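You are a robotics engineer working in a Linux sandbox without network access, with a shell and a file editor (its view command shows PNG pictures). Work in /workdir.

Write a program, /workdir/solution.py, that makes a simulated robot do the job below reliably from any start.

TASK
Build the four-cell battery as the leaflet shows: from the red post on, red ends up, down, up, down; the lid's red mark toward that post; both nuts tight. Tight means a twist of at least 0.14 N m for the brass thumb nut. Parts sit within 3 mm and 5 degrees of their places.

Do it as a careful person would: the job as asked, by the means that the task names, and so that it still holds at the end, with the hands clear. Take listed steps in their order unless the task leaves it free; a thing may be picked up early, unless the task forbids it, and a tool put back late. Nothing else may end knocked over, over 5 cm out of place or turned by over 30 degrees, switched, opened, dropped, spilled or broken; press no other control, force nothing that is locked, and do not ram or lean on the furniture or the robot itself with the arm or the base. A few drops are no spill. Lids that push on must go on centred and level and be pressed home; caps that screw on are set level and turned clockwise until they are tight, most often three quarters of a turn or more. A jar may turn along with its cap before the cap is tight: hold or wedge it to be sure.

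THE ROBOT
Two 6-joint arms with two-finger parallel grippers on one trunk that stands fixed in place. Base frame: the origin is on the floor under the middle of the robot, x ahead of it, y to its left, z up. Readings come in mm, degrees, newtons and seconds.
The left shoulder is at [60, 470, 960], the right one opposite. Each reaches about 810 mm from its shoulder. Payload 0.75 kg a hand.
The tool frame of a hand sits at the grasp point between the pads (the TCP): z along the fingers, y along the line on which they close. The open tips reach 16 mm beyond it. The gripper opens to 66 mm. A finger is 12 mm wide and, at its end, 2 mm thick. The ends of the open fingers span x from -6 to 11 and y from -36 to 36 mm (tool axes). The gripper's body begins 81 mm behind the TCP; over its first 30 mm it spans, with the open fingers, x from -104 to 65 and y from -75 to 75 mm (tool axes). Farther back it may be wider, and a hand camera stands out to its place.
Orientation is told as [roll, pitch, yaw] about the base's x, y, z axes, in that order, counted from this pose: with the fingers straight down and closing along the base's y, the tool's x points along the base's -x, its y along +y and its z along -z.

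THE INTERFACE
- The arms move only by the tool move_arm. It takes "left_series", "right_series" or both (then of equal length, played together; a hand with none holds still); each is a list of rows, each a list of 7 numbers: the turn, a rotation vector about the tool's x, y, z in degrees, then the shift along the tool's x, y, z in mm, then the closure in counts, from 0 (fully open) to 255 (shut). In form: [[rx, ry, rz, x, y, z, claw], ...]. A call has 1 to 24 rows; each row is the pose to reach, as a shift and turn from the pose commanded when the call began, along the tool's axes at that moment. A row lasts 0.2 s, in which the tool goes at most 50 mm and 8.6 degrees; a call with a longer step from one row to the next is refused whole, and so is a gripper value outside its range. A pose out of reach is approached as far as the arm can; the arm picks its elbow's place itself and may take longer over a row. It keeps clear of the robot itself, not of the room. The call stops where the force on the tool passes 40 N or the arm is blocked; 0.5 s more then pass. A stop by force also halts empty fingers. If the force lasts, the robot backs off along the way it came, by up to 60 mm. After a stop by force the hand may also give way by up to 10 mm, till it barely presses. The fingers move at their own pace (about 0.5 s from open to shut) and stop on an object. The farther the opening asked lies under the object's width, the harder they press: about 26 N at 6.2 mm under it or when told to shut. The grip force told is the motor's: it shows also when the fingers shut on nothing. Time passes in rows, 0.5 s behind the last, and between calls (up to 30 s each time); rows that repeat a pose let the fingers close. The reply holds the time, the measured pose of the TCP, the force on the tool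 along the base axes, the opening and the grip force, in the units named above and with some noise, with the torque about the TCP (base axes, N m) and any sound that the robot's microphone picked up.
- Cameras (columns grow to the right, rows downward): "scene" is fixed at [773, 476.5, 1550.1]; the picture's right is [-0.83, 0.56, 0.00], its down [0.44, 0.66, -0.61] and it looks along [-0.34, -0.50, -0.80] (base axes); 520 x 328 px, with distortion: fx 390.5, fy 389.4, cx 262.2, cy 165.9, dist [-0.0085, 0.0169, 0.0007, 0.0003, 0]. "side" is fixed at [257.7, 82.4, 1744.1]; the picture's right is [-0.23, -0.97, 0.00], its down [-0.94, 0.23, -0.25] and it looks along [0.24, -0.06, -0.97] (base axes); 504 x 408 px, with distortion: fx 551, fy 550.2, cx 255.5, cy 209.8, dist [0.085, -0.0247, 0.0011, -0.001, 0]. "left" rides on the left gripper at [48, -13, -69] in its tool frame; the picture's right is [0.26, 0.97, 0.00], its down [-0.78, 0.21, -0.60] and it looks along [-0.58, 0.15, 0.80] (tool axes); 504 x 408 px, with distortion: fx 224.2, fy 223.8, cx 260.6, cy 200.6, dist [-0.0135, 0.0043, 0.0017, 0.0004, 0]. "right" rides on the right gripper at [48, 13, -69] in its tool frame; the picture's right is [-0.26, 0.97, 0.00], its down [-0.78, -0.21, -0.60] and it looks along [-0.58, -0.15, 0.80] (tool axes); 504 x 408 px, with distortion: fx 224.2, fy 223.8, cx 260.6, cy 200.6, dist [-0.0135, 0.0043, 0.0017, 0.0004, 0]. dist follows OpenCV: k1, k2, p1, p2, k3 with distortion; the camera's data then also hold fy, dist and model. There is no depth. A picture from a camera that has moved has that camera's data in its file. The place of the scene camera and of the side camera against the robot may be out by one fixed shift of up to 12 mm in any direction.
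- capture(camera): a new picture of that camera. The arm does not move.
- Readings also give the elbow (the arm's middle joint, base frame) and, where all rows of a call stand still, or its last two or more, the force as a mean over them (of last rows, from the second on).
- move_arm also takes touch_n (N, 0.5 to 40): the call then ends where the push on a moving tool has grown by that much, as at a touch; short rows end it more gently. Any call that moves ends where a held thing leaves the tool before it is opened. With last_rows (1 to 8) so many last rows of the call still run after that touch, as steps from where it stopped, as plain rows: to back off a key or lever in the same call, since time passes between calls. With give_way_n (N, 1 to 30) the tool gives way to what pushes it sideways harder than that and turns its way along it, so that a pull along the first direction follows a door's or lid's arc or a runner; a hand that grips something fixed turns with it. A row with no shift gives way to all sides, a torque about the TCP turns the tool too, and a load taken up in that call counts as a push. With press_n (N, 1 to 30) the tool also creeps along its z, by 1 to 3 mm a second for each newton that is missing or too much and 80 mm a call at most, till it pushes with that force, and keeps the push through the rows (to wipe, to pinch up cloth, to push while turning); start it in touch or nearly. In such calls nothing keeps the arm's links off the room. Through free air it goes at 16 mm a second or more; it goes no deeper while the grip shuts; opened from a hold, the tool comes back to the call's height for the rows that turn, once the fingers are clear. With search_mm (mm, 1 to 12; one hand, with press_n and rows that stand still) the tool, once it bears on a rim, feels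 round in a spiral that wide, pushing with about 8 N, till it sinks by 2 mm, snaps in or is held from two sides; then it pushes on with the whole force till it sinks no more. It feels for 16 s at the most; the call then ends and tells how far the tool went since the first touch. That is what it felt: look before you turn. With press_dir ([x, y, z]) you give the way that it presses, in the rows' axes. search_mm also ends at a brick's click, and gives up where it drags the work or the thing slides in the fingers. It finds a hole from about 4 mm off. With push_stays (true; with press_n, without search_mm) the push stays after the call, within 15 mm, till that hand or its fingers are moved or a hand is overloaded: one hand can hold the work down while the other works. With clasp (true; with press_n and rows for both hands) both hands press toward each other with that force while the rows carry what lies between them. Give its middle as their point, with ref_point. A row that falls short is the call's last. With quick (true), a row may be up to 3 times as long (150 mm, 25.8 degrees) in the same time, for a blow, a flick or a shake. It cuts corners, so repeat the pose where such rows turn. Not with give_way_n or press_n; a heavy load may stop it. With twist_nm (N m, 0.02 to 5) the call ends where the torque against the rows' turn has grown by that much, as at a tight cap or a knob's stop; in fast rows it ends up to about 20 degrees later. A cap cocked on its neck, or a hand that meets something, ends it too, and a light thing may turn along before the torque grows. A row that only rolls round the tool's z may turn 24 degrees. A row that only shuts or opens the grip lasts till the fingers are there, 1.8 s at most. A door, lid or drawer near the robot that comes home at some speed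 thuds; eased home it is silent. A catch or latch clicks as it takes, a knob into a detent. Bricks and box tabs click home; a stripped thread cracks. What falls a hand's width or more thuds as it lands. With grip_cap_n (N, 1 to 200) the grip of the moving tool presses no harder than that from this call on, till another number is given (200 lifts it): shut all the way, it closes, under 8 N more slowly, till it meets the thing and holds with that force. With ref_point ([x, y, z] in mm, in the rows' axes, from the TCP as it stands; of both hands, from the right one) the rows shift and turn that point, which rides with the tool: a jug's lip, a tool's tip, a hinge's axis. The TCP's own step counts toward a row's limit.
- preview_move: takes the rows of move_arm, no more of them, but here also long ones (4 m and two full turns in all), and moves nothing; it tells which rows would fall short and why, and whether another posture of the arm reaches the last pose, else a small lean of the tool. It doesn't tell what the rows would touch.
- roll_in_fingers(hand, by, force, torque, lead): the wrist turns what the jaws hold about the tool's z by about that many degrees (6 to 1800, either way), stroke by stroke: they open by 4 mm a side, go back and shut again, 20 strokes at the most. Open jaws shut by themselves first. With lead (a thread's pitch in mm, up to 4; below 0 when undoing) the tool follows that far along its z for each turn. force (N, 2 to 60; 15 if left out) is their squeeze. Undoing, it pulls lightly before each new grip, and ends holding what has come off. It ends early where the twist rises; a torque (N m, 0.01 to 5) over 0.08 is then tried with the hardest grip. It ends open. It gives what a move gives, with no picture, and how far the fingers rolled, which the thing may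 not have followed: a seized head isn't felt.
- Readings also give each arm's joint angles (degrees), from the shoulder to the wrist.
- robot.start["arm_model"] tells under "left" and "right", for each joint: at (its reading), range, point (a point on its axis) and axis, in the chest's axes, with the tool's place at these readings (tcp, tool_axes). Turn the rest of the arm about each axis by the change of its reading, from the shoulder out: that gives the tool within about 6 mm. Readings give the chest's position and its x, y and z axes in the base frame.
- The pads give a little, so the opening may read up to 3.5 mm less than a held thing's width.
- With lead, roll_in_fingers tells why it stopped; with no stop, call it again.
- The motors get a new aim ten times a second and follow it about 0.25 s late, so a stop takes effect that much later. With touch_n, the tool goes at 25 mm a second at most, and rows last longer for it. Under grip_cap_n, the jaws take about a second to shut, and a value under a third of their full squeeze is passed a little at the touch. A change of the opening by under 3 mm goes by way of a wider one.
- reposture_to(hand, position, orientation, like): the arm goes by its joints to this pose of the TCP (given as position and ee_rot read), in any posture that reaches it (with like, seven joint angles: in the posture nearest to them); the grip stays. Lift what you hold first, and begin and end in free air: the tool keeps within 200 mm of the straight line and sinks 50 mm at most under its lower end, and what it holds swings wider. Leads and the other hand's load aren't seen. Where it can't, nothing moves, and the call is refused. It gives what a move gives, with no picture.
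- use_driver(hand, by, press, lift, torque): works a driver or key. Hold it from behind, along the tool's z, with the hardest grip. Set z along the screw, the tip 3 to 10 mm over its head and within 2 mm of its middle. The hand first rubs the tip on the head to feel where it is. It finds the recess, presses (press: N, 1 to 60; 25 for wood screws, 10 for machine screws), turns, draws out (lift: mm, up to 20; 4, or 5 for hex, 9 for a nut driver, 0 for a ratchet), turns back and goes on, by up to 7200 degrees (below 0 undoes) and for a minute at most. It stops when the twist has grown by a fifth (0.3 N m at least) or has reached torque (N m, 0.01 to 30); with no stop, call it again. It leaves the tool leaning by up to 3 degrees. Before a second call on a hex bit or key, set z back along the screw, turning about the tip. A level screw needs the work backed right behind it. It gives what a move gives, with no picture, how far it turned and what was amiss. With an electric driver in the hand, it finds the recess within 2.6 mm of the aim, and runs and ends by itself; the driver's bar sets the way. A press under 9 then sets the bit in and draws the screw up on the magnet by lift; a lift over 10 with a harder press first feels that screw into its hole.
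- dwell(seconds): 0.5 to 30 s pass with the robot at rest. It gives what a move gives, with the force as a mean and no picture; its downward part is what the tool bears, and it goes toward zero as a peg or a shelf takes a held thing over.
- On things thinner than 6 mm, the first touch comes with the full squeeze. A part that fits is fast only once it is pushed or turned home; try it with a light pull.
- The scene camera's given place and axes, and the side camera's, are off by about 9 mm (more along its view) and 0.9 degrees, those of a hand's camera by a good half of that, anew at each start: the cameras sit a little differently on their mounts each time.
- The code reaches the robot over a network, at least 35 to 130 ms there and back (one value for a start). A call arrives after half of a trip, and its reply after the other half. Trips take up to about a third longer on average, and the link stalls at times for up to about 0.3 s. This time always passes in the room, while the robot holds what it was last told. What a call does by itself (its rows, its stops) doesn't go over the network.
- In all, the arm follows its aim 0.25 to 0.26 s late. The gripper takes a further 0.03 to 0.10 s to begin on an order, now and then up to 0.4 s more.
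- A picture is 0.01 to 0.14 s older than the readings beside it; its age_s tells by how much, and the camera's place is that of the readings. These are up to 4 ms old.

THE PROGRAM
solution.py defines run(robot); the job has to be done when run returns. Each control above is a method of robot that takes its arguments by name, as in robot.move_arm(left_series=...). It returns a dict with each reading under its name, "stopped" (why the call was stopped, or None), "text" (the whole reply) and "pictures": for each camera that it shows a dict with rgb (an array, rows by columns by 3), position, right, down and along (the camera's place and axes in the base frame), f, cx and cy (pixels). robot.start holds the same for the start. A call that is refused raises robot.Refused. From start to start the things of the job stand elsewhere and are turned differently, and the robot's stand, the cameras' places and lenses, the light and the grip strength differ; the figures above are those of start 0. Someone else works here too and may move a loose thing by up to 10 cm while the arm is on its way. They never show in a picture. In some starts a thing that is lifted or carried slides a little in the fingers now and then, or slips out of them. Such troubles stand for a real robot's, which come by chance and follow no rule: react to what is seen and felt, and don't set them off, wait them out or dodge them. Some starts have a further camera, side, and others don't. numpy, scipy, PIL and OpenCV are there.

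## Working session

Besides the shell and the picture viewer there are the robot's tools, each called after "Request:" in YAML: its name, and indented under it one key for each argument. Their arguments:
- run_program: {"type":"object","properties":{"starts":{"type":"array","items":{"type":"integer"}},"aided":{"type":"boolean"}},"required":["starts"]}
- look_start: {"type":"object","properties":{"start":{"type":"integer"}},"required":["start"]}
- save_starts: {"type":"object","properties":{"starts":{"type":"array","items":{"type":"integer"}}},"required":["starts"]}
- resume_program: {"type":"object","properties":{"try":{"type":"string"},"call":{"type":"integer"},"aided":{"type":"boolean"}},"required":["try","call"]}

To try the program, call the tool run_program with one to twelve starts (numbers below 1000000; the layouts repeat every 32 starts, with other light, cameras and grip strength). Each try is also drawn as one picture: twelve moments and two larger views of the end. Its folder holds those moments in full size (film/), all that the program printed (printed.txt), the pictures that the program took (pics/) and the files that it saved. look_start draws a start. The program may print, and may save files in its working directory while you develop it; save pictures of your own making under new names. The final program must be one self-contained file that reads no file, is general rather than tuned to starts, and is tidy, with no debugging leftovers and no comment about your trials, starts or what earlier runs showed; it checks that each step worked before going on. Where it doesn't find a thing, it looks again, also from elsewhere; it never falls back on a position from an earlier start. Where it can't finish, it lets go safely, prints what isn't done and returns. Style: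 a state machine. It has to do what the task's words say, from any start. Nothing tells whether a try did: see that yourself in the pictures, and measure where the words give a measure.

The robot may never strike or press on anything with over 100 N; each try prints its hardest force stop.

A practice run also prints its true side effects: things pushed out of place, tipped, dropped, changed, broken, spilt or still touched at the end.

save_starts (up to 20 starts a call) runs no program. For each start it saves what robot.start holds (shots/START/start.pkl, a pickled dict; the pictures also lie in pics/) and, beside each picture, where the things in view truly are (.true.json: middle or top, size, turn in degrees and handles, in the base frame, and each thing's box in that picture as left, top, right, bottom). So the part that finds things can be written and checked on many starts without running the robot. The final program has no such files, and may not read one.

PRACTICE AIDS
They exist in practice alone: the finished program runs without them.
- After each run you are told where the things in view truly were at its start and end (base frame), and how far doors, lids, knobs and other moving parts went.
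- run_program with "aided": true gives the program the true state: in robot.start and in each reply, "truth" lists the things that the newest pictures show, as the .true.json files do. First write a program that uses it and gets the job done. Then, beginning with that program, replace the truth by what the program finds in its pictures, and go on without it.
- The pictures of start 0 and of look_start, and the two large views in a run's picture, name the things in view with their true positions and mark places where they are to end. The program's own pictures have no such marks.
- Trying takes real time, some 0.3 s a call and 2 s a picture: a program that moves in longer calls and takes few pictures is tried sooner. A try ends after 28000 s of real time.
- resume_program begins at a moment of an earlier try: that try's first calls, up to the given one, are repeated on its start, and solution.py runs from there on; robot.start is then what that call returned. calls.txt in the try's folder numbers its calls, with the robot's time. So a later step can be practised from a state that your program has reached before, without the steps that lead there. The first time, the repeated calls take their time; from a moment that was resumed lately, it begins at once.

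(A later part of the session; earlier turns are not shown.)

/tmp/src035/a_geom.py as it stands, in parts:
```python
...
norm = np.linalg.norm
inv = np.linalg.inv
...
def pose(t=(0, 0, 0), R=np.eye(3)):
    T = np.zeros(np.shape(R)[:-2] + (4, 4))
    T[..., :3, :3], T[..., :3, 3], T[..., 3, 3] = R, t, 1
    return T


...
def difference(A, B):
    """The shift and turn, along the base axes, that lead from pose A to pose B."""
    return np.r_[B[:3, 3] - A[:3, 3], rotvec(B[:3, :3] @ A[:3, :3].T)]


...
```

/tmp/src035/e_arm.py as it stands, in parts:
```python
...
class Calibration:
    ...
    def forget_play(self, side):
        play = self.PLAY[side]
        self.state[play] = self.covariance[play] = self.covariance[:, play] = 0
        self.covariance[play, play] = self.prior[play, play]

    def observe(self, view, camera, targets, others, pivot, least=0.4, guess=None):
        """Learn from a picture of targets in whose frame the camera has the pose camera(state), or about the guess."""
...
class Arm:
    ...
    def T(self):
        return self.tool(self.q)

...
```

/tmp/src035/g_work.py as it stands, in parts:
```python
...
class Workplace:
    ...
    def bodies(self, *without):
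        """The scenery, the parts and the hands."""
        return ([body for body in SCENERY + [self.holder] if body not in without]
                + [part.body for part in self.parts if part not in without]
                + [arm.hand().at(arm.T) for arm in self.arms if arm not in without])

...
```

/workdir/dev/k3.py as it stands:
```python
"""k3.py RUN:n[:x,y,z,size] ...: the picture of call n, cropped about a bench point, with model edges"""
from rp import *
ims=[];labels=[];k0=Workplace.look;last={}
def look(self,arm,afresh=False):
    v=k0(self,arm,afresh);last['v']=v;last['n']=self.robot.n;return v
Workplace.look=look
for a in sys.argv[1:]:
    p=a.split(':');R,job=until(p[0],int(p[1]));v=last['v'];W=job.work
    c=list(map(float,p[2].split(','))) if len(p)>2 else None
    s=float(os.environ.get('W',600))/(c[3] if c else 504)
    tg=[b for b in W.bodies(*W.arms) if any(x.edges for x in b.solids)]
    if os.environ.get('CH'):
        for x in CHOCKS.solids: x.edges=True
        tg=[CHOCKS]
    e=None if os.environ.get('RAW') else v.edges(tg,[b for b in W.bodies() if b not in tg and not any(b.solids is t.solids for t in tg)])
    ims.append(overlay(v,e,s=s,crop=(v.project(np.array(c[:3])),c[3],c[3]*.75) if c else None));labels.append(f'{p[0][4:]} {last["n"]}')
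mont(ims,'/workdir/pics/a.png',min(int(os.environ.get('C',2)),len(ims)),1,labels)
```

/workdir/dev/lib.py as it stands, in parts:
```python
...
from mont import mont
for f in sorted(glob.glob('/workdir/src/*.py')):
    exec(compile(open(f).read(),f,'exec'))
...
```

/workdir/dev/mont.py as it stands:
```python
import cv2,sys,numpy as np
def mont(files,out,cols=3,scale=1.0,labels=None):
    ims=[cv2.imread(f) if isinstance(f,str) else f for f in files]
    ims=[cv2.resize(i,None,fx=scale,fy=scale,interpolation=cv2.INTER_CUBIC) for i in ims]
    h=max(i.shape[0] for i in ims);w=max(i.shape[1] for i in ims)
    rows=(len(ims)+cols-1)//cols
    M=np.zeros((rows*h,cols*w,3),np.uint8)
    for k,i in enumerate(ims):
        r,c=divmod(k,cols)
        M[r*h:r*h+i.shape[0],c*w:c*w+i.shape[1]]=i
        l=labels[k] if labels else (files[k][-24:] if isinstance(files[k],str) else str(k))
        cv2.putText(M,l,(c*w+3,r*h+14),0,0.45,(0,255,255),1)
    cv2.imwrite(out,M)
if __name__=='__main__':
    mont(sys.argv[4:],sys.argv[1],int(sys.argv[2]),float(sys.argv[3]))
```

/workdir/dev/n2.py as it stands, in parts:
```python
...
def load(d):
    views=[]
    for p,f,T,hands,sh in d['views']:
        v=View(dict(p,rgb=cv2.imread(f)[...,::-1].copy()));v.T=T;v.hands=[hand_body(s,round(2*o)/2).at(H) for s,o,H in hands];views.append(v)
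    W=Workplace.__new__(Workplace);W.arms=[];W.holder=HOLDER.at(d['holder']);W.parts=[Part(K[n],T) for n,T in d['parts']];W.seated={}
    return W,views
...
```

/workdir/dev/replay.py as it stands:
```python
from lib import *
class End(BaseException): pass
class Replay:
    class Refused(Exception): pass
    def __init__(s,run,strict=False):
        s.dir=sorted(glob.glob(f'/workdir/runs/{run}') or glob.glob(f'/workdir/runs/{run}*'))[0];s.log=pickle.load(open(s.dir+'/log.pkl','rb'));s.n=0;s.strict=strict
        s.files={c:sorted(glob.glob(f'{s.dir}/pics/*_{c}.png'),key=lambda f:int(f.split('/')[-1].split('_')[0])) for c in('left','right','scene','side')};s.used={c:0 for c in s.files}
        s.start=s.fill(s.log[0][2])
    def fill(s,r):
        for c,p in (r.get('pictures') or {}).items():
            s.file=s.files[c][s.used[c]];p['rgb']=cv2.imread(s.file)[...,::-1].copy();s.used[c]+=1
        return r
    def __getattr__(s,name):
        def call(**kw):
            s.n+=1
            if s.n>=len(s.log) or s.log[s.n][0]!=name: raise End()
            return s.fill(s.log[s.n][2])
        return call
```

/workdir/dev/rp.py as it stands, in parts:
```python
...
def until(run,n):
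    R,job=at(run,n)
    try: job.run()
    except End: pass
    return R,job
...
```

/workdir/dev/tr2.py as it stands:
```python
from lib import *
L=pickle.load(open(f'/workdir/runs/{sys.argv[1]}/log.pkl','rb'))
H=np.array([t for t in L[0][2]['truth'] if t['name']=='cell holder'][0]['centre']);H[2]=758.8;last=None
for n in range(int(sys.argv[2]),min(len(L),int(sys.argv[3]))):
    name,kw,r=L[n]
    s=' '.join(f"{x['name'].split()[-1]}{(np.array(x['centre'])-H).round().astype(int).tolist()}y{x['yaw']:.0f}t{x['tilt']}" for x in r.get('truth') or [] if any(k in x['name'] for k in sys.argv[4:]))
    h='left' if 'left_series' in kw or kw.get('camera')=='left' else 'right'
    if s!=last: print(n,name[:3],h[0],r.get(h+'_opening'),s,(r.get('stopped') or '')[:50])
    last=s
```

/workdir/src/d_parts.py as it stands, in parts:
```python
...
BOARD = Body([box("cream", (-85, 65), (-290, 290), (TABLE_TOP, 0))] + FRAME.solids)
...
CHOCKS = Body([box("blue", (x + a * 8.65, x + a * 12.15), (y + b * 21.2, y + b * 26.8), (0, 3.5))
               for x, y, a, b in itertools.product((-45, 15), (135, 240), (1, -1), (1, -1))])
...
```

```bash
cd /workdir/dev; export OMP_NUM_THREADS=1; python3 tr2.py 035_start48 699 745 nut holder lid | cut -c1-200; grep -n "!!" ../runs/035_start59/out.txt; sed -n 1,75p ../runs/035_start59/out.txt | cut -c1-260 | grep -v "^$" | head -60
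```

```text
699 cap l None lid[0, 1, 83]y-91t0 nut[-1, -60, 90]y156t180 nut[0, 61, 90]y48t0 holder[0, 0, 48]y-90t0 nut[301, -189, 188]y-90t0 
705 mov l 19.9 lid[0, 1, 83]y-91t0 nut[-1, -61, 91]y157t179 nut[0, 62, 90]y48t0 holder[0, 1, 48]y-90t0 nut[301, -189, 188]y-90t0 
706 mov l 19.9 lid[0, 1, 83]y-91t0 nut[-1, -60, 110]y157t179 nut[0, 62, 90]y48t0 holder[0, 1, 48]y-90t0 nut[301, -189, 188]y-90t0 
709 mov l 19.9 lid[0, 1, 83]y-91t0 nut[0, -59, 131]y157t177 nut[0, 62, 90]y48t0 holder[0, 1, 48]y-90t0 nut[301, -189, 188]y-90t0 
710 mov r 65.9 lid[0, 1, 83]y-91t0 nut[2, -59, 136]y158t178 nut[0, 62, 90]y48t0 holder[0, 1, 48]y-90t0 nut[301, -189, 188]y-90t0 
714 mov l 19.9 lid[0, 1, 83]y-91t0 nut[0, -60, 120]y157t179 nut[0, 62, 90]y48t0 holder[0, 1, 48]y-90t0 nut[301, -189, 188]y-90t0 
715 mov l 19.9 lid[0, 1, 83]y-91t0 nut[0, -58, 114]y157t179 nut[0, 62, 90]y48t0 holder[0, 1, 48]y-90t0 nut[301, -189, 188]y-90t0 
716 cap l None lid[0, 1, 83]y-91t0 nut[0, -58, 115]y157t179 nut[0, 62, 90]y48t0 holder[0, 1, 48]y-90t0 nut[301, -189, 188]y-90t0 
717 mov r 65.9 lid[0, 1, 83]y-91t0 nut[0, -57, 114]y157t179 nut[0, 62, 90]y48t0 holder[0, 1, 48]y-90t0 nut[301, -189, 188]y-90t0 
719 mov l 19.9 lid[0, 1, 83]y-91t0 nut[0, -57, 132]y157t179 nut[0, 62, 90]y48t0 holder[0, 1, 48]y-90t0 nut[301, -189, 188]y-90t0 
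721 mov l 19.9 lid[0, 1, 83]y-91t0 nut[2, -60, 140]y157t179 nut[0, 62, 90]y48t0 holder[0, 1, 48]y-90t0 nut[301, -189, 188]y-90t0 
722 mov r 65.9 lid[0, 1, 83]y-91t0 nut[2, -61, 143]y157t179 nut[0, 62, 90]y48t0 holder[0, 1, 48]y-90t0 nut[301, -189, 188]y-90t0 
726 mov l 19.9 lid[0, 1, 83]y-91t0 nut[-1, -58, 118]y157t177 nut[0, 62, 90]y48t0 holder[0, 1, 48]y-90t0 nut[301, -189, 188]y-90t0 
729 mov r 65.9 lid[0, 1, 83]y-91t0 nut[-1, -57, 118]y157t177 nut[0, 62, 90]y48t0 holder[0, 1, 48]y-90t0 nut[301, -189, 188]y-90t0 
730 mov l 19.9 lid[0, 1, 83]y-91t0 nut[-1, -57, 136]y157t177 nut[0, 62, 90]y48t0 holder[0, 1, 48]y-90t0 nut[301, -189, 188]y-90t0 
732 mov l 19.9 lid[0, 1, 83]y-91t0 nut[-59, 57, 142]y-163t96 nut[0, 62, 90]y48t0 holder[0, 1, 48]y-90t0 
733 mov l 19.9 lid[0, 1, 83]y-91t0 nut[-62, 42, 37]y168t88 nut[0, 62, 90]y48t0 holder[0, 1, 48]y-90t0 
736 mov l 19.9 lid[0, 1, 83]y-91t0 nut[-61, 36, 35]y120t76 nut[0, 62, 90]y48t0 holder[0, 1, 48]y-90t0 
737 mov l 19.9 lid[0, 1, 83]y-91t0 nut[-62, 37, 26]y119t76 nut[0, 62, 90]y48t0 holder[0, 1, 48]y-90t0 
738 mov l 34.0 lid[0, 1, 83]y-91t0 nut[-64, 35, 10]y179t90 nut[0, 62, 90]y48t0 holder[0, 1, 48]y-90t0 
58:!!c403 take: the nut is not where it was seen
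62:!!c409 -> n[-83 28 9]t0y56m1.61 inspect: the nut is not where it was seen
69:!!c435 set_in: the nut and the holder are not seen as they should be
74:!!c443 set_in: the nut and the holder are not seen as they should be
#find_bench c0 t0  
#calibrate c3 t7  L5:0.65 L8:0.81 L12:0.84 L13:0.84 R17:0.74 R20:0.72 R23:0.64 R24:0.66 (cpu 31) 
#survey c25 t75  L27:0.71 R30:0.67 R32:0.76 R35:0.96 R38:0.66 R40:0.89 L43:0.84 (cpu 44) s[-60 -237 2]t1y-3m1.71 c[-44 136 10]t90y-90m1.65 c[15 242 11]t93y-89m1.53 c[-44 239 10]t90y-89m1.49 l[-83 -75 -4]t3y-161m1.45 n[-83 26 9]t0y17m1.54 n[-106 108 0]t0y97m1.5
#inspect c43 t149 cell 1 L45:0.70 -> c[-45 135 10]t90y-90m1.65 
#take c45 t163  pick left 17@-116 q46 L48:0.72 f0.86/0.4mm0d L53:0.76 f0.81/0.2mm0d L57:0.77 f0.80/0.2mm1d 
#carry c57 t201  
#set_in c57 t201  L61:0.00 f0.63/0.1mm1d R62:0.65 fNO L65:0.68 f0.40/0.7mm1d R66:0.76 f0.72/0.4mm1d 
  LOWER [0.2 -0.5 17.4 -0.2 -0.1 -0.0] 75@90 left q81 11 [0.4 0.1 12.3] 6 [0.4 -0.5 10.3] 4 [0.6 -0.8 10.2] RUB [-0.6 -0.2 5.8] 1 [-0.0 -0.6 0.2]
  L77:0.67 f0.75/1.0mm2d R78:0.75 f0.76/1.3mm1d sit [-0.3 0.3 -0.7 1.0 0.7 -0.0] 
#book c78 t241  holder [0.1 0.7 -0.1]
#inspect c78 t241 cell 2 L82:0.80 -> c[15 135 10]t90y-89m1.66 
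#take c82 t257  pick left 10@91 q58 L85:0.85 f0.48/2.1mm2d L87:0.82 f0.46/0.4mm0d L91:0.71 f0.51/1.7mm1d (cpu 31) 
#carry c91 t299  L94:0.70 f0.80/0.5mm2d R97:0.53 f0.93/0.5mm2d R101:0.54 f0.80/0.4mm0d R110:0.47 f0.68/1.4mm1d 
#carry c110 t335  R113:0.73 f0.51/0.8mm1d L116:0.68 f0.87/1.3mm1d L118:0.69 f0.88/0.3mm0d L126:0.77 f0.82/0.3mm1d 
#carry c126 t369  L128:0.81 f0.82/0.5mm0d R131:0.71 f0.96/1.6mm1d R135:0.70 f0.76/0.2mm0d R145:0.72 f0.57/0.7mm0d 
#carry c145 t402  
#set_in c145 t402  R150:0.57 f0.63/2.1mm2d L151:0.77 f1.00/1.6mm0d R154:0.63 f0.54/0.7mm1d L155:0.78 f0.52/1.1mm0d 
  LOWER [-0.6 -0.1 16.2 0.1 -0.0 0.1] 24@-101 right q85 10 [0.4 0.9 12.1] 6 [0.7 1.1 12.1] RUB [-0.2 -0.4 10.7] 5 [0.6 1.4 10.1] RUB [-0.6 0.8 8.1] 2 [-1.0 1.0 3.9] 1 [-0.7 0.8 3.2]
  R169:0.63 f0.92/0.3mm1d L170:0.77 f0.67/0.4mm0d sit [-0.2 0.2 -0.1 -1.0 -0.1 0.0] 
#book c170 t455  holder [0.1 0.2 0.2]
#inspect c170 t455 cell 3 L173:0.79 -> c[15 240 10]t90y-89m1.58 
#take c173 t470  pick left 15@-89 q68 L176:0.90 f0.57/1.1mm1d L179:0.85 f0.60/0.5mm0d L183:0.90 f0.71/1.0mm0d 
#carry c183 t511  L186:0.61 f0.77/0.6mm1d R189:0.67 f0.71/1.9mm2d R191:0.62 f0.62/0.1mm0d R200:0.54 f0.77/0.5mm0d 
#carry c200 t546  
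#set_in c200 t546  R206:0.49 f0.66/0.4mm1d L207:0.77 f0.90/0.6mm0d R211:0.52 f0.76/0.5mm0d L212:0.75 f0.52/0.5mm0d 
  LOWER [0.4 -0.2 16.6 0.1 0.1 -0.1] 35@-90 right q93 11 [0.1 -0.6 11.2] 5 [0.1 -0.2 5.5] 1 [0.6 0.2 2.5]
  R221:0.46 f0.90/1.2mm1d L222:0.80 f0.54/0.9mm1d sit [0.0 0.3 0.1 -0.4 0.6 -0.0] 
#book c222 t590  holder [-0.1 0.2 0.1]
#inspect c222 t590 cell 4 L226:0.82 -> c[-44 240 10]t90y-89m1.73 
#take c226 t610  pick left 0@-179 q91 L229:0.78 f0.65/0.6mm1d L232:0.79 f0.65/0.3mm0d L238:0.82 f0.73/1.0mm3d 
#carry c238 t648  L241:0.93 f0.77/2.2mm4d R244:0.55 f0.74/2.7mm3d R246:0.60 f0.71/0.1mm0d R255:0.67 f0.65/0.9mm1d 
#carry c255 t683  
#set_in c255 t683  R260:0.57 f0.53/2.1mm2d L261:0.79 f0.95/2.0mm1d R265:0.50 f0.48/0.7mm1d L266:0.81 f0.78/0.8mm0d 
  LOWER [-0.1 -0.0 16.6 0.1 0.1 0.1] 23@-92 right q91 11 [-1.6 -1.1 11.4] 5 [-0.6 -0.9 4.9] 1 [-0.7 -1.0 0.5]
  R275:0.51 f0.92/0.8mm0d L276:0.82 f0.80/0.5mm1d sit [-0.8 -0.0 -0.1 -0.2 -0.0 0.0] 
#book c276 t724  holder [0.0 -0.6 0.2]
#inspect c276 t724 spacer R281:0.78 -> s[-59 -239 4]t0y-3m1.71 
#take c281 t744  pick right 0@-139 q120 R284:0.55 f0.95/3.1mm0d R287:0.58 f0.94/0.2mm0d R296:0.58 f0.75/4.9mm1d 
#carry c296 t773  
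#regrasp c296 t773  R298:0.72 f0.76/0.1mm0d 
#inspect c306 t795 spacer R309:0.42 -> s[21 -213 4]t0y0m1.71 
#take c309 t805  pick right 0@-107 q99 R312:0.73 f0.97/2.9mm0d R317:0.79 f0.94/0.2mm0d R325:0.70 f0.76/3.6mm1d 
#carry c325 t836  
#set_in c325 t836  R329:0.80 f0.52/0.1mm0d L330:0.79 f0.65/1.5mm1d R335:0.86 f0.53/1.3mm0d L336:0.76 f0.51/1.5mm0d 
  LOWER [0.7 -1.1 40.3 -0.1 -0.0 0.2] 0@42 right q60 34 [0.5 -0.4 33.2] 27 [0.3 -0.5 27.0] 21 [0.9 0.2 19.7] 14 [0.4 0.1 13.9] 8 [0.5 0.3 5.9] 1 [0.2 0.2 0.1]
  R349:0.86 f0.64/0.8mm0d L350:0.77 f0.58/0.9mm1d sit [-0.1 -0.2 -0.0 0.0 0.6 0.1] 
#book c350 t883  holder [0.1 -0.1 0.3]
#inspect c350 t883 lid R355:0.76 -> l[-83 -74 -5]t4y-161m1.45 
#take c355 t906  pick right 4@115 q103 R358:0.57 f0.69/1.7mm1d R363:0.63 f0.70/0.3mm0d R372:0.69 f0.74/1.2mm1d 
#carry c372 t938  
#set_in c372 t938  R376:0.62 f0.79/0.7mm0d L377:0.54 f0.48/1.3mm1d R379:0.89 f0.80/1.3mm0d L380:0.59 f0.64/1.2mm0d 
  LOWER [0.9 -0.3 32.2 -0.0 -0.1 -0.1] 0@-91 right q54 26 [-1.0 0.8 26.1] 20 [-0.1 0.8 19.1] 13 [-0.3 1.2 12.5] 7 [-0.9 1.3 5.9] 1 [-1.0 1.2 0.9]
  R393:0.83 f0.75/0.8mm1d L394:0.54 f0.44/0.7mm0d sit [-0.2 0.3 0.2 -0.2 0.6 -0.0] 
#book c394 t986  holder [0.2 -0.4 0.2]
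#inspect c394 t986 nut on the red post R398:0.80 R400:0.67 -> n[-83 28 9]t0y56m1.61 
#take c400 t1014  pick right 15@-127 q94 R403:0.83 fNO 
!!c403 take: the nut is not where it was seen
#recover c403 t1034  
#inspect c404 t1038 nut on the red post R407:0.80 R409:0.53 
!!c409 -> n[-83 28 9]t0y56m1.61 inspect: the nut is not where it was seen
```

```bash
cd /workdir/dev; export OMP_NUM_THREADS=1; cp -r ../src /tmp/src_new; cp /tmp/src035/*.py ../src/; C=3 W=430 python3 k3.py 035_start48:707 035_start48:716 035_start48:727; cp /tmp/src_new/*.py ../src/; rm -r /tmp/src_new
```

```text
(no output)
```

View /workdir/pics/a.png

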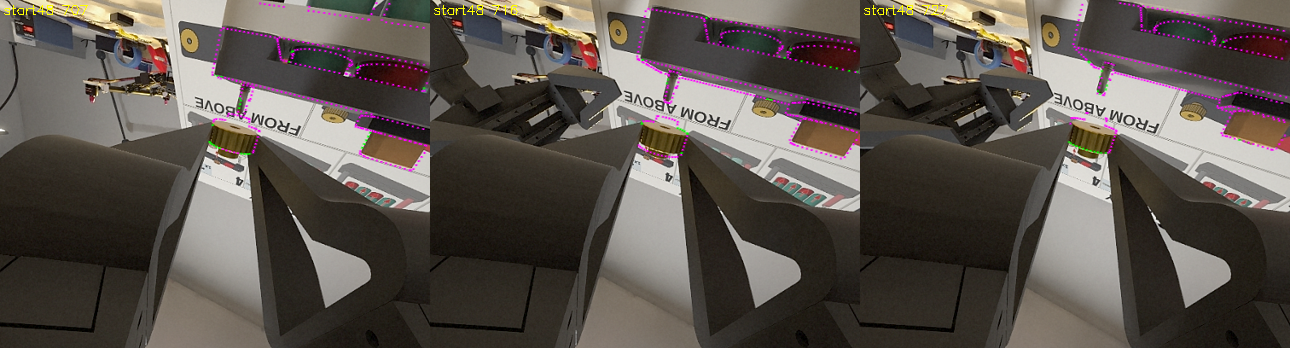

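```bash
cd /workdir; grep -B1 "!!" runs/035_start45/out.txt runs/035_start43/out.txt runs/035_start32/out.txt | cut -c11-520; sed -n 62,80p runs/035_start59/out.txt | cut -c1-300
```

```text
tart45/out.txt-#screw_down c709 t1745  stroke right 105 45 R711:0.91 f0.50/1.5mm0d R713:1.00 f0.58/0.3mm0d 22S 34 22S 34 40 33 39 34 26S 33 28S 33 29S 33 
tart45/out.txt:!!c792 screw_down: the right arm was stopped: stopped in row 13 (right hand): the held thing left the tool; the commanded pose is now the measured one

tart45/out.txt-#screw_down c801 t1946  stroke right 105 45 R804:0.96 f0.63/1.4mm1d R808:0.98 f0.61/0.5mm0d 29S 33 39 34 30S 34 39 34 38 34 39 34 39 34 39 34 1S R902:0.98 f0.53/0.5mm2d sit [0.0 -2.3 0.5 1.6 -0.1 0.0] R904:0.96 f0.42/1.1mm0d R907:0.98 f0.63/0.3mm0d 1S 
tart45/out.txt:!!c915 screw_down: the right arm was stopped: stopped in row 10 (right hand): the held thing left the tool; the commanded pose is now the measured one

tart43/out.txt-#screw_down c378 t924  stroke left 95 45 L383:0.68 f0.62/0.7mm0d L385:0.69 f0.66/0.4mm0d 94 94 95 94 94 95 95 95 94 94 95 95 95 L478:0.44 f0.52/0.4mm1d sit [-0.5 -0.3 1.4 -1.3 0.1 -0.0] L481:0.63 f0.58/0.8mm0d L487:0.58 f0.60/0.4mm0d 94 94 94 94 94 94 94 94 94 94 
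tart43/out.txt:!!c555 screw_down: the left arm is held up

tart43/out.txt-#inspect c600 t1429 nut on the black post R603:0.00 R605:0.48 
tart43/out.txt:!!c605 -> n[74 -229 2]t90y29m1.01 inspect: the nut is not where it was seen

tart32/out.txt-#inspect c99 t295 cell 2 L102:0.60 L104:0.68 
tart32/out.txt:!!c104 -> n[15 92 11]t90y-90m1.03 inspect: the nut is not where it was seen

tart32/out.txt-#take c373 t984  pick right 55@-90 q82 R376:0.66 fNO 
tart32/out.txt:!!c376 take: the spacer is not where it was seen

tart32/out.txt-#screw_down c768 t1892  stroke right 80 48 R774:0.60 f0.62/0.4mm0d R780:0.56 f0.46/0.3mm0d 80 80 80 79 80 80 79 80 79 80 80 79 80 79 80 79 R859:0.47 f0.57/0.8mm0d sit [-0.5 -0.4 2.3 -0.0 -0.0 -0.0] R861:0.53 f0.60/1.9mm0d R864:0.44 f0.47/0.4mm0d 80 79 80 80 80 80 80 79 80 79 80 79 79 79 16S 34 30S 34 31S 34 39 34 39 34 39 34 1S 34 39 34 2S R1022:0.51 f0.60/0.7mm2d sit [-2.4 -2.1 -0.1 2.3 -0.7 0.0] R1024:0.51 f0.56/0.9mm1d R1026:0.40 f0.58/0.7mm0d 2S 34 4S 35 39 35 7S 35 40 35 39 35 7S 34 7S
tart32/out.txt:!!c1103 screw_down: the nut on the black post is not seen to be tight
!!c409 -> n[-83 28 9]t0y56m1.61 inspect: the nut is not where it was seen

#recover c409 t1056  
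#inspect c411 t1070 nut on the red post R413:0.70 R415:0.81 -> n[-59 72 9]t0y-78m1.48 
#take c415 t1084  pick left 25@120 q83 L419:0.85 f0.63/0.4mm1d L425:0.84 f0.56/0.2mm0d L430:0.81 f0.74/2.4mm2d 
#carry c430 t1126  
#set_in c430 t1126  L434:0.64 f0.78/0.9mm1d R435:0.16 
!!c435 set_in: the nut and the holder are not seen as they should be

#recover c435 t1141  L438:0.68 
#carry c438 t1148  
#set_in c438 t1148  L442:0.71 f0.86/0.3mm1d R443:0.21 
!!c443 set_in: the nut and the holder are not seen as they should be

#recover c443 t1164  L446:0.68 
#carry c446 t1172  
#regrasp c446 t1172  L448:0.74 f0.80/0.2mm1d 
#inspect c456 t1197 nut on the red post R459:0.85 R462:0.59 -> n[-65 73 9]t0y129m1.57 
#take c462 t1222  pick right 15@-143 q79 R466:0.87 f0.63/1.3mm0d R471:0.78 f0.59/0.6mm0d R475:0.82 f0.68/3.2mm1d 
```

```bash
cd /workdir/dev; export OMP_NUM_THREADS=1; sed -i "s#glob.glob('/workdir/src/\*.py')#glob.glob(os.environ.get('SRC','/workdir/src')+'/*.py')#" lib.py; SRC=/tmp/src035 C=2 W=620 python3 k3.py 035_start59:435 035_start59:443 035_start59:221 035_start59:309
```

```text
(no output)
```

View /workdir/pics/a.png

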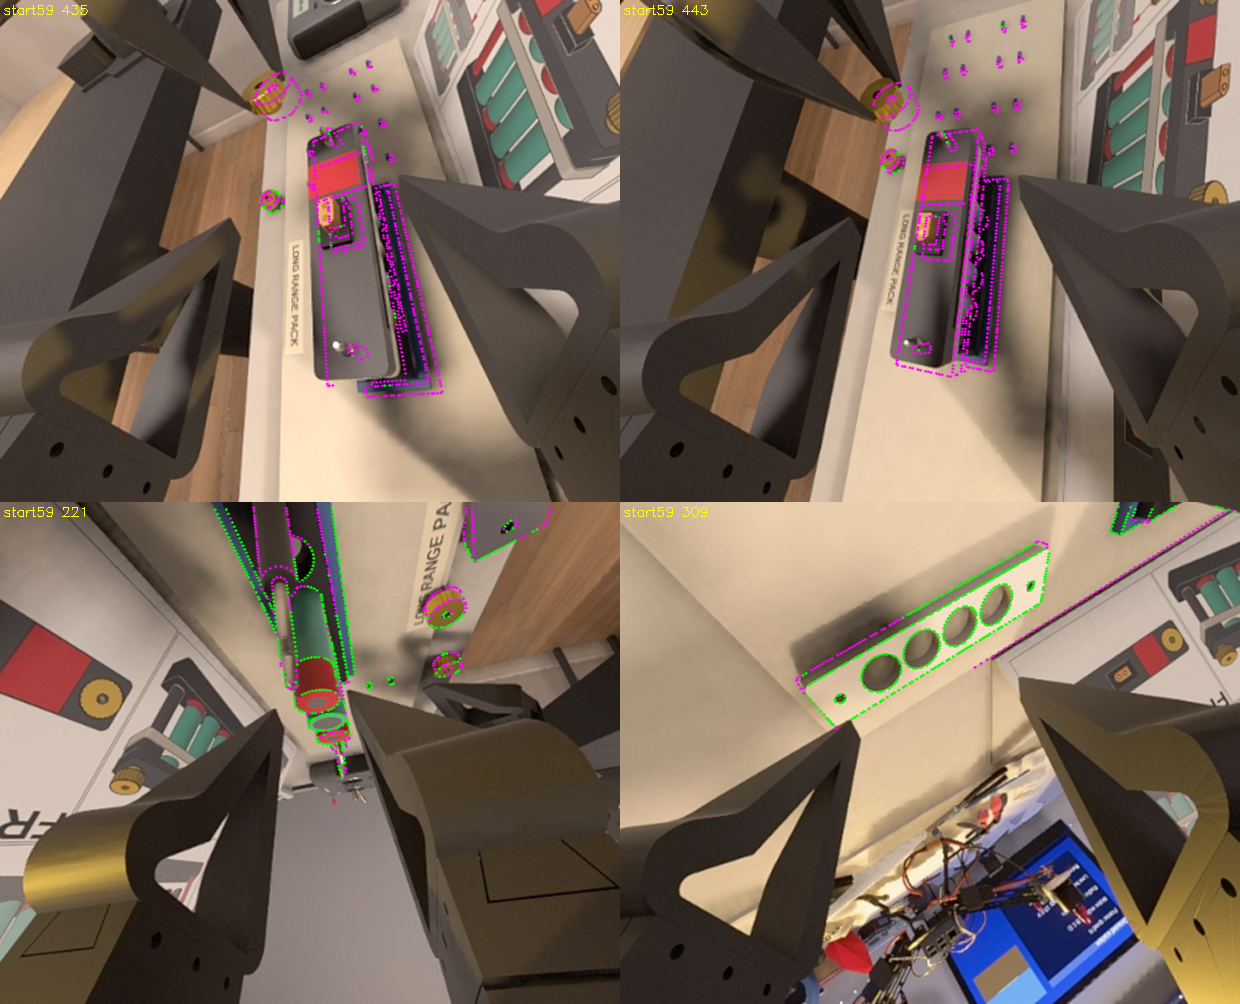

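```bash
cd /workdir/dev; export OMP_NUM_THREADS=1; cat > l1.py <<'E'
"""l1.py RUN...: failed looks, tried again with wider play and the pack (SRC=/tmp/src035)"""
from rp import *
k0=Workplace.look;ims=[];labels=[]
def look(self,arm,afresh=False):
    cal0=copy.deepcopy(self.calibration);fits=[];o=self.calibration.observe
    def ob(*a,**k): fits.append(o(*a,**k));return fits[-1]
    self.calibration.observe=ob;v=k0(self,arm,afresh);del self.calibration.observe
    f=fits[0]
    if not(f.share>.4 and f.count>20) and not afresh:
        out=[]
        for scale in(1,3):
            cal=copy.deepcopy(cal0);cal.forget_play(arm.side);p=cal.PLAY[arm.side];cal.covariance[p,p]*=scale**2
            bars=[p for p in self.seated.values() if not p.kind.round];marks=[self.holder,BOARD,CHOCKS]
            w=copy.copy(v);cam=functools.partial(cal.camera,arm.side,arm.q);T0=cam()
            g=cal.observe(w,cam,marks+[p.body for p in bars],self.bodies(*marks,*bars),arm.T[:3,3])
            d=difference(pose(arm.T[:3,3]),w.T@inv(T0)@pose(arm.T[:3,3]))
            out.append(f'{g.count}/{g.total}={g.share:.2f} {norm(d[:3]):.1f}mm{norm(d[3:]):.1f}d')
        if g.total>20: pr(run[4:],arm.side[0],self.robot.n,len(self.seated),f'{f.count}/{f.total}={f.share:.2f}',*out,sep=' | ',flush=True)
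    return v
Workplace.look=look
for run in sys.argv[1:]:
    R=Replay(run);C=pickle.load(open(R.dir+'/cps.pkl','rb'));ks=sorted(C)+[len(R.log)-1]
    out=open(R.dir+'/out.txt').read()
    import re
    bad=[int(n) for n,s in re.findall(r'[LR](\d+):(\d\.\d\d)',out) if float(s)<=.4]
    ends={}
    for n in bad:
        k=max([k for k in ks if k<n],default=None)
        if k is not None and n-k<130: ends[k]=n
    for k,n in ends.items(): until(run,n)
E
(SRC=/tmp/src035 timeout 560 python3 l1.py 035_start59 035_start49 035_start48 035_start50 > /tmp/l1a.txt 2>&1 &) ; SRC=/tmp/src035 timeout 560 python3 l1.py 035_start34 035_start32 035_start36 035_start37 035_start43 035_start45 035_start47 > /tmp/l1b.txt 2>&1; sleep 5; cat /tmp/l1a.txt /tmp/l1b.txt
```

```text
start59 | r | 435 | 6 | 38/242=0.16 | 219/635=0.34 0.0mm0.0d | 356/615=0.58 4.2mm1.3d
start59 | r | 443 | 6 | 48/234=0.21 | 246/674=0.36 0.0mm0.0d | 400/687=0.58 5.2mm0.9d
start59 | r | 571 | 7 | 40/140=0.29 | 112/445=0.25 0.0mm0.0d | 203/469=0.43 4.7mm0.4d
start59 | r | 812 | 8 | 49/140=0.35 | 176/456=0.39 0.0mm0.0d | 271/483=0.56 4.8mm0.3d
start59 | r | 817 | 8 | 49/127=0.39 | 155/455=0.34 0.0mm0.0d | 251/480=0.52 4.7mm0.4d
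start49 | r | 609 | 7 | 76/232=0.33 | 243/600=0.41 0.3mm0.0d | 267/579=0.46 1.0mm0.4d
start49 | r | 621 | 7 | 83/232=0.36 | 247/610=0.40 0.3mm0.1d | 270/580=0.47 1.0mm0.4d
start49 | r | 630 | 7 | 75/218=0.34 | 250/596=0.42 0.4mm0.1d | 284/582=0.49 1.4mm0.5d
start48 | r | 345 | 5 | 18/20=0.90 | 18/20=0.90 0.0mm0.0d | 19/22=0.86 0.0mm0.0d
start48 | l | 353 | 5 | 43/123=0.35 | 178/334=0.53 0.4mm0.1d | 176/332=0.53 0.7mm0.1d
start48 | l | 670 | 7 | 3/17=0.18 | 159/240=0.66 0.8mm0.1d | 159/241=0.66 1.1mm0.2d
start48 | l | 674 | 7 | 4/17=0.24 | 126/216=0.58 0.4mm0.0d | 126/218=0.58 0.8mm0.1d
start48 | l | 683 | 7 | 0/0=0.00 | 103/175=0.59 0.3mm0.0d | 105/168=0.62 0.7mm0.2d
start48 | l | 707 | 7 | 7/16=0.44 | 141/277=0.51 1.1mm0.1d | 154/282=0.55 1.5mm0.2d
start48 | l | 708 | 7 | 8/15=0.53 | 126/288=0.44 1.1mm0.2d | 143/280=0.51 1.5mm0.4d
start48 | l | 712 | 7 | 12/25=0.48 | 75/131=0.57 0.5mm0.1d | 75/129=0.58 1.1mm0.3d
start48 | r | 713 | 7 | 77/232=0.33 | 264/586=0.45 0.5mm0.1d | 282/592=0.48 0.8mm0.3d
start48 | l | 716 | 7 | 9/18=0.50 | 156/305=0.51 0.8mm0.1d | 169/307=0.55 1.2mm0.1d
start48 | l | 720 | 7 | 8/24=0.33 | 94/175=0.54 0.4mm0.1d | 95/175=0.54 0.6mm0.2d
start48 | l | 724 | 7 | 2/19=0.11 | 47/80=0.59 0.6mm0.1d | 47/78=0.60 0.5mm0.3d
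start48 | r | 725 | 7 | 76/219=0.35 | 278/615=0.45 1.0mm0.2d | 266/611=0.44 1.3mm0.3d
start48 | l | 727 | 7 | 12/19=0.63 | 137/304=0.45 0.5mm0.1d | 146/302=0.48 0.8mm0.2d
start48 | l | 731 | 7 | 9/23=0.39 | 87/153=0.57 0.3mm0.1d | 90/153=0.59 0.7mm0.1d
start48 | r | 853 | 8 | 31/84=0.37 | 220/512=0.43 0.6mm0.1d | 252/516=0.49 1.3mm0.3d
start50 | l | 839 | 7 | 7/21=0.33 | 201/324=0.62 0.6mm0.1d | 201/323=0.62 0.8mm0.2d
start50 | l | 842 | 7 | 6/24=0.25 | 120/259=0.46 0.4mm0.1d | 120/260=0.46 0.4mm0.1d
start50 | r | 938 | 8 | 28/75=0.37 | 310/592=0.52 0.8mm0.1d | 346/597=0.58 1.8mm0.1d
start34 | l | 138 | 2 | 5/30=0.17 | 5/30=0.17 0.0mm0.0d | 23/34=0.68 2.3mm0.4d
start34 | l | 141 | 2 | 14/29=0.48 | 14/29=0.48 0.0mm0.0d | 21/29=0.72 2.3mm0.3d
start34 | l | 145 | 2 | 10/34=0.29 | 10/34=0.29 0.0mm0.0d | 26/36=0.72 2.4mm0.4d
start34 | r | 244 | 4 | 27/84=0.32 | 27/84=0.32 0.0mm0.0d | 31/83=0.37 0.0mm0.0d
start34 | r | 252 | 4 | 14/41=0.34 | 14/41=0.34 0.0mm0.0d | 12/43=0.28 0.0mm0.0d
start34 | r | 291 | 5 | 0/0=0.00 | 27/59=0.46 0.5mm0.1d | 29/60=0.48 0.5mm0.2d
start34 | l | 596 | 7 | 14/27=0.52 | 212/360=0.59 0.7mm0.2d | 237/357=0.66 0.8mm0.7d
start34 | l | 599 | 7 | 14/24=0.58 | 221/357=0.62 0.2mm0.1d | 244/363=0.67 0.7mm0.6d
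start34 | l | 603 | 7 | 6/21=0.29 | 60/164=0.37 0.0mm0.0d | 84/171=0.49 0.8mm0.6d
start34 | l | 606 | 7 | 6/23=0.26 | 154/387=0.40 0.0mm0.0d | 177/383=0.46 1.0mm0.8d
start34 | r | 1027 | 7 | 70/252=0.28 | 250/617=0.41 0.3mm0.1d | 255/610=0.42 0.7mm0.4d
start34 | r | 1290 | 7 | 77/226=0.34 | 132/591=0.22 0.0mm0.0d | 252/586=0.43 3.4mm0.5d
start34 | r | 1458 | 7 | 86/215=0.40 | 242/570=0.42 0.8mm0.1d | 272/560=0.49 1.8mm0.5d
start32 | r | 441 | 5 | 2/23=0.09 | 17/42=0.40 0.0mm0.0d | 17/43=0.40 0.0mm0.0d
start45 | r | 69 | 0 | 114/300=0.38 | 114/300=0.38 0.0mm0.0d | 130/299=0.43 0.6mm0.4d
start45 | l | 163 | 2 | 17/45=0.38 | 17/45=0.38 0.0mm0.0d | 20/47=0.43 0.0mm0.0d
start47 | r | 56 | 0 | 10/38=0.26 | 10/38=0.26 0.0mm0.0d | 8/38=0.21 0.0mm0.0d
start47 | l | 518 | 7 | 21/53=0.40 | 153/354=0.43 0.2mm0.1d | 162/358=0.45 0.3mm0.3d
start47 | l | 521 | 7 | 16/46=0.35 | 123/320=0.38 0.0mm0.0d | 130/321=0.40 0.6mm0.4d
start47 | l | 533 | 7 | 11/42=0.26 | 212/423=0.50 0.5mm0.1d | 216/427=0.51 0.7mm0.2d
start47 | r | 599 | 8 | 45/118=0.38 | 184/497=0.37 0.0mm0.0d | 196/495=0.40 0.0mm0.0d
```

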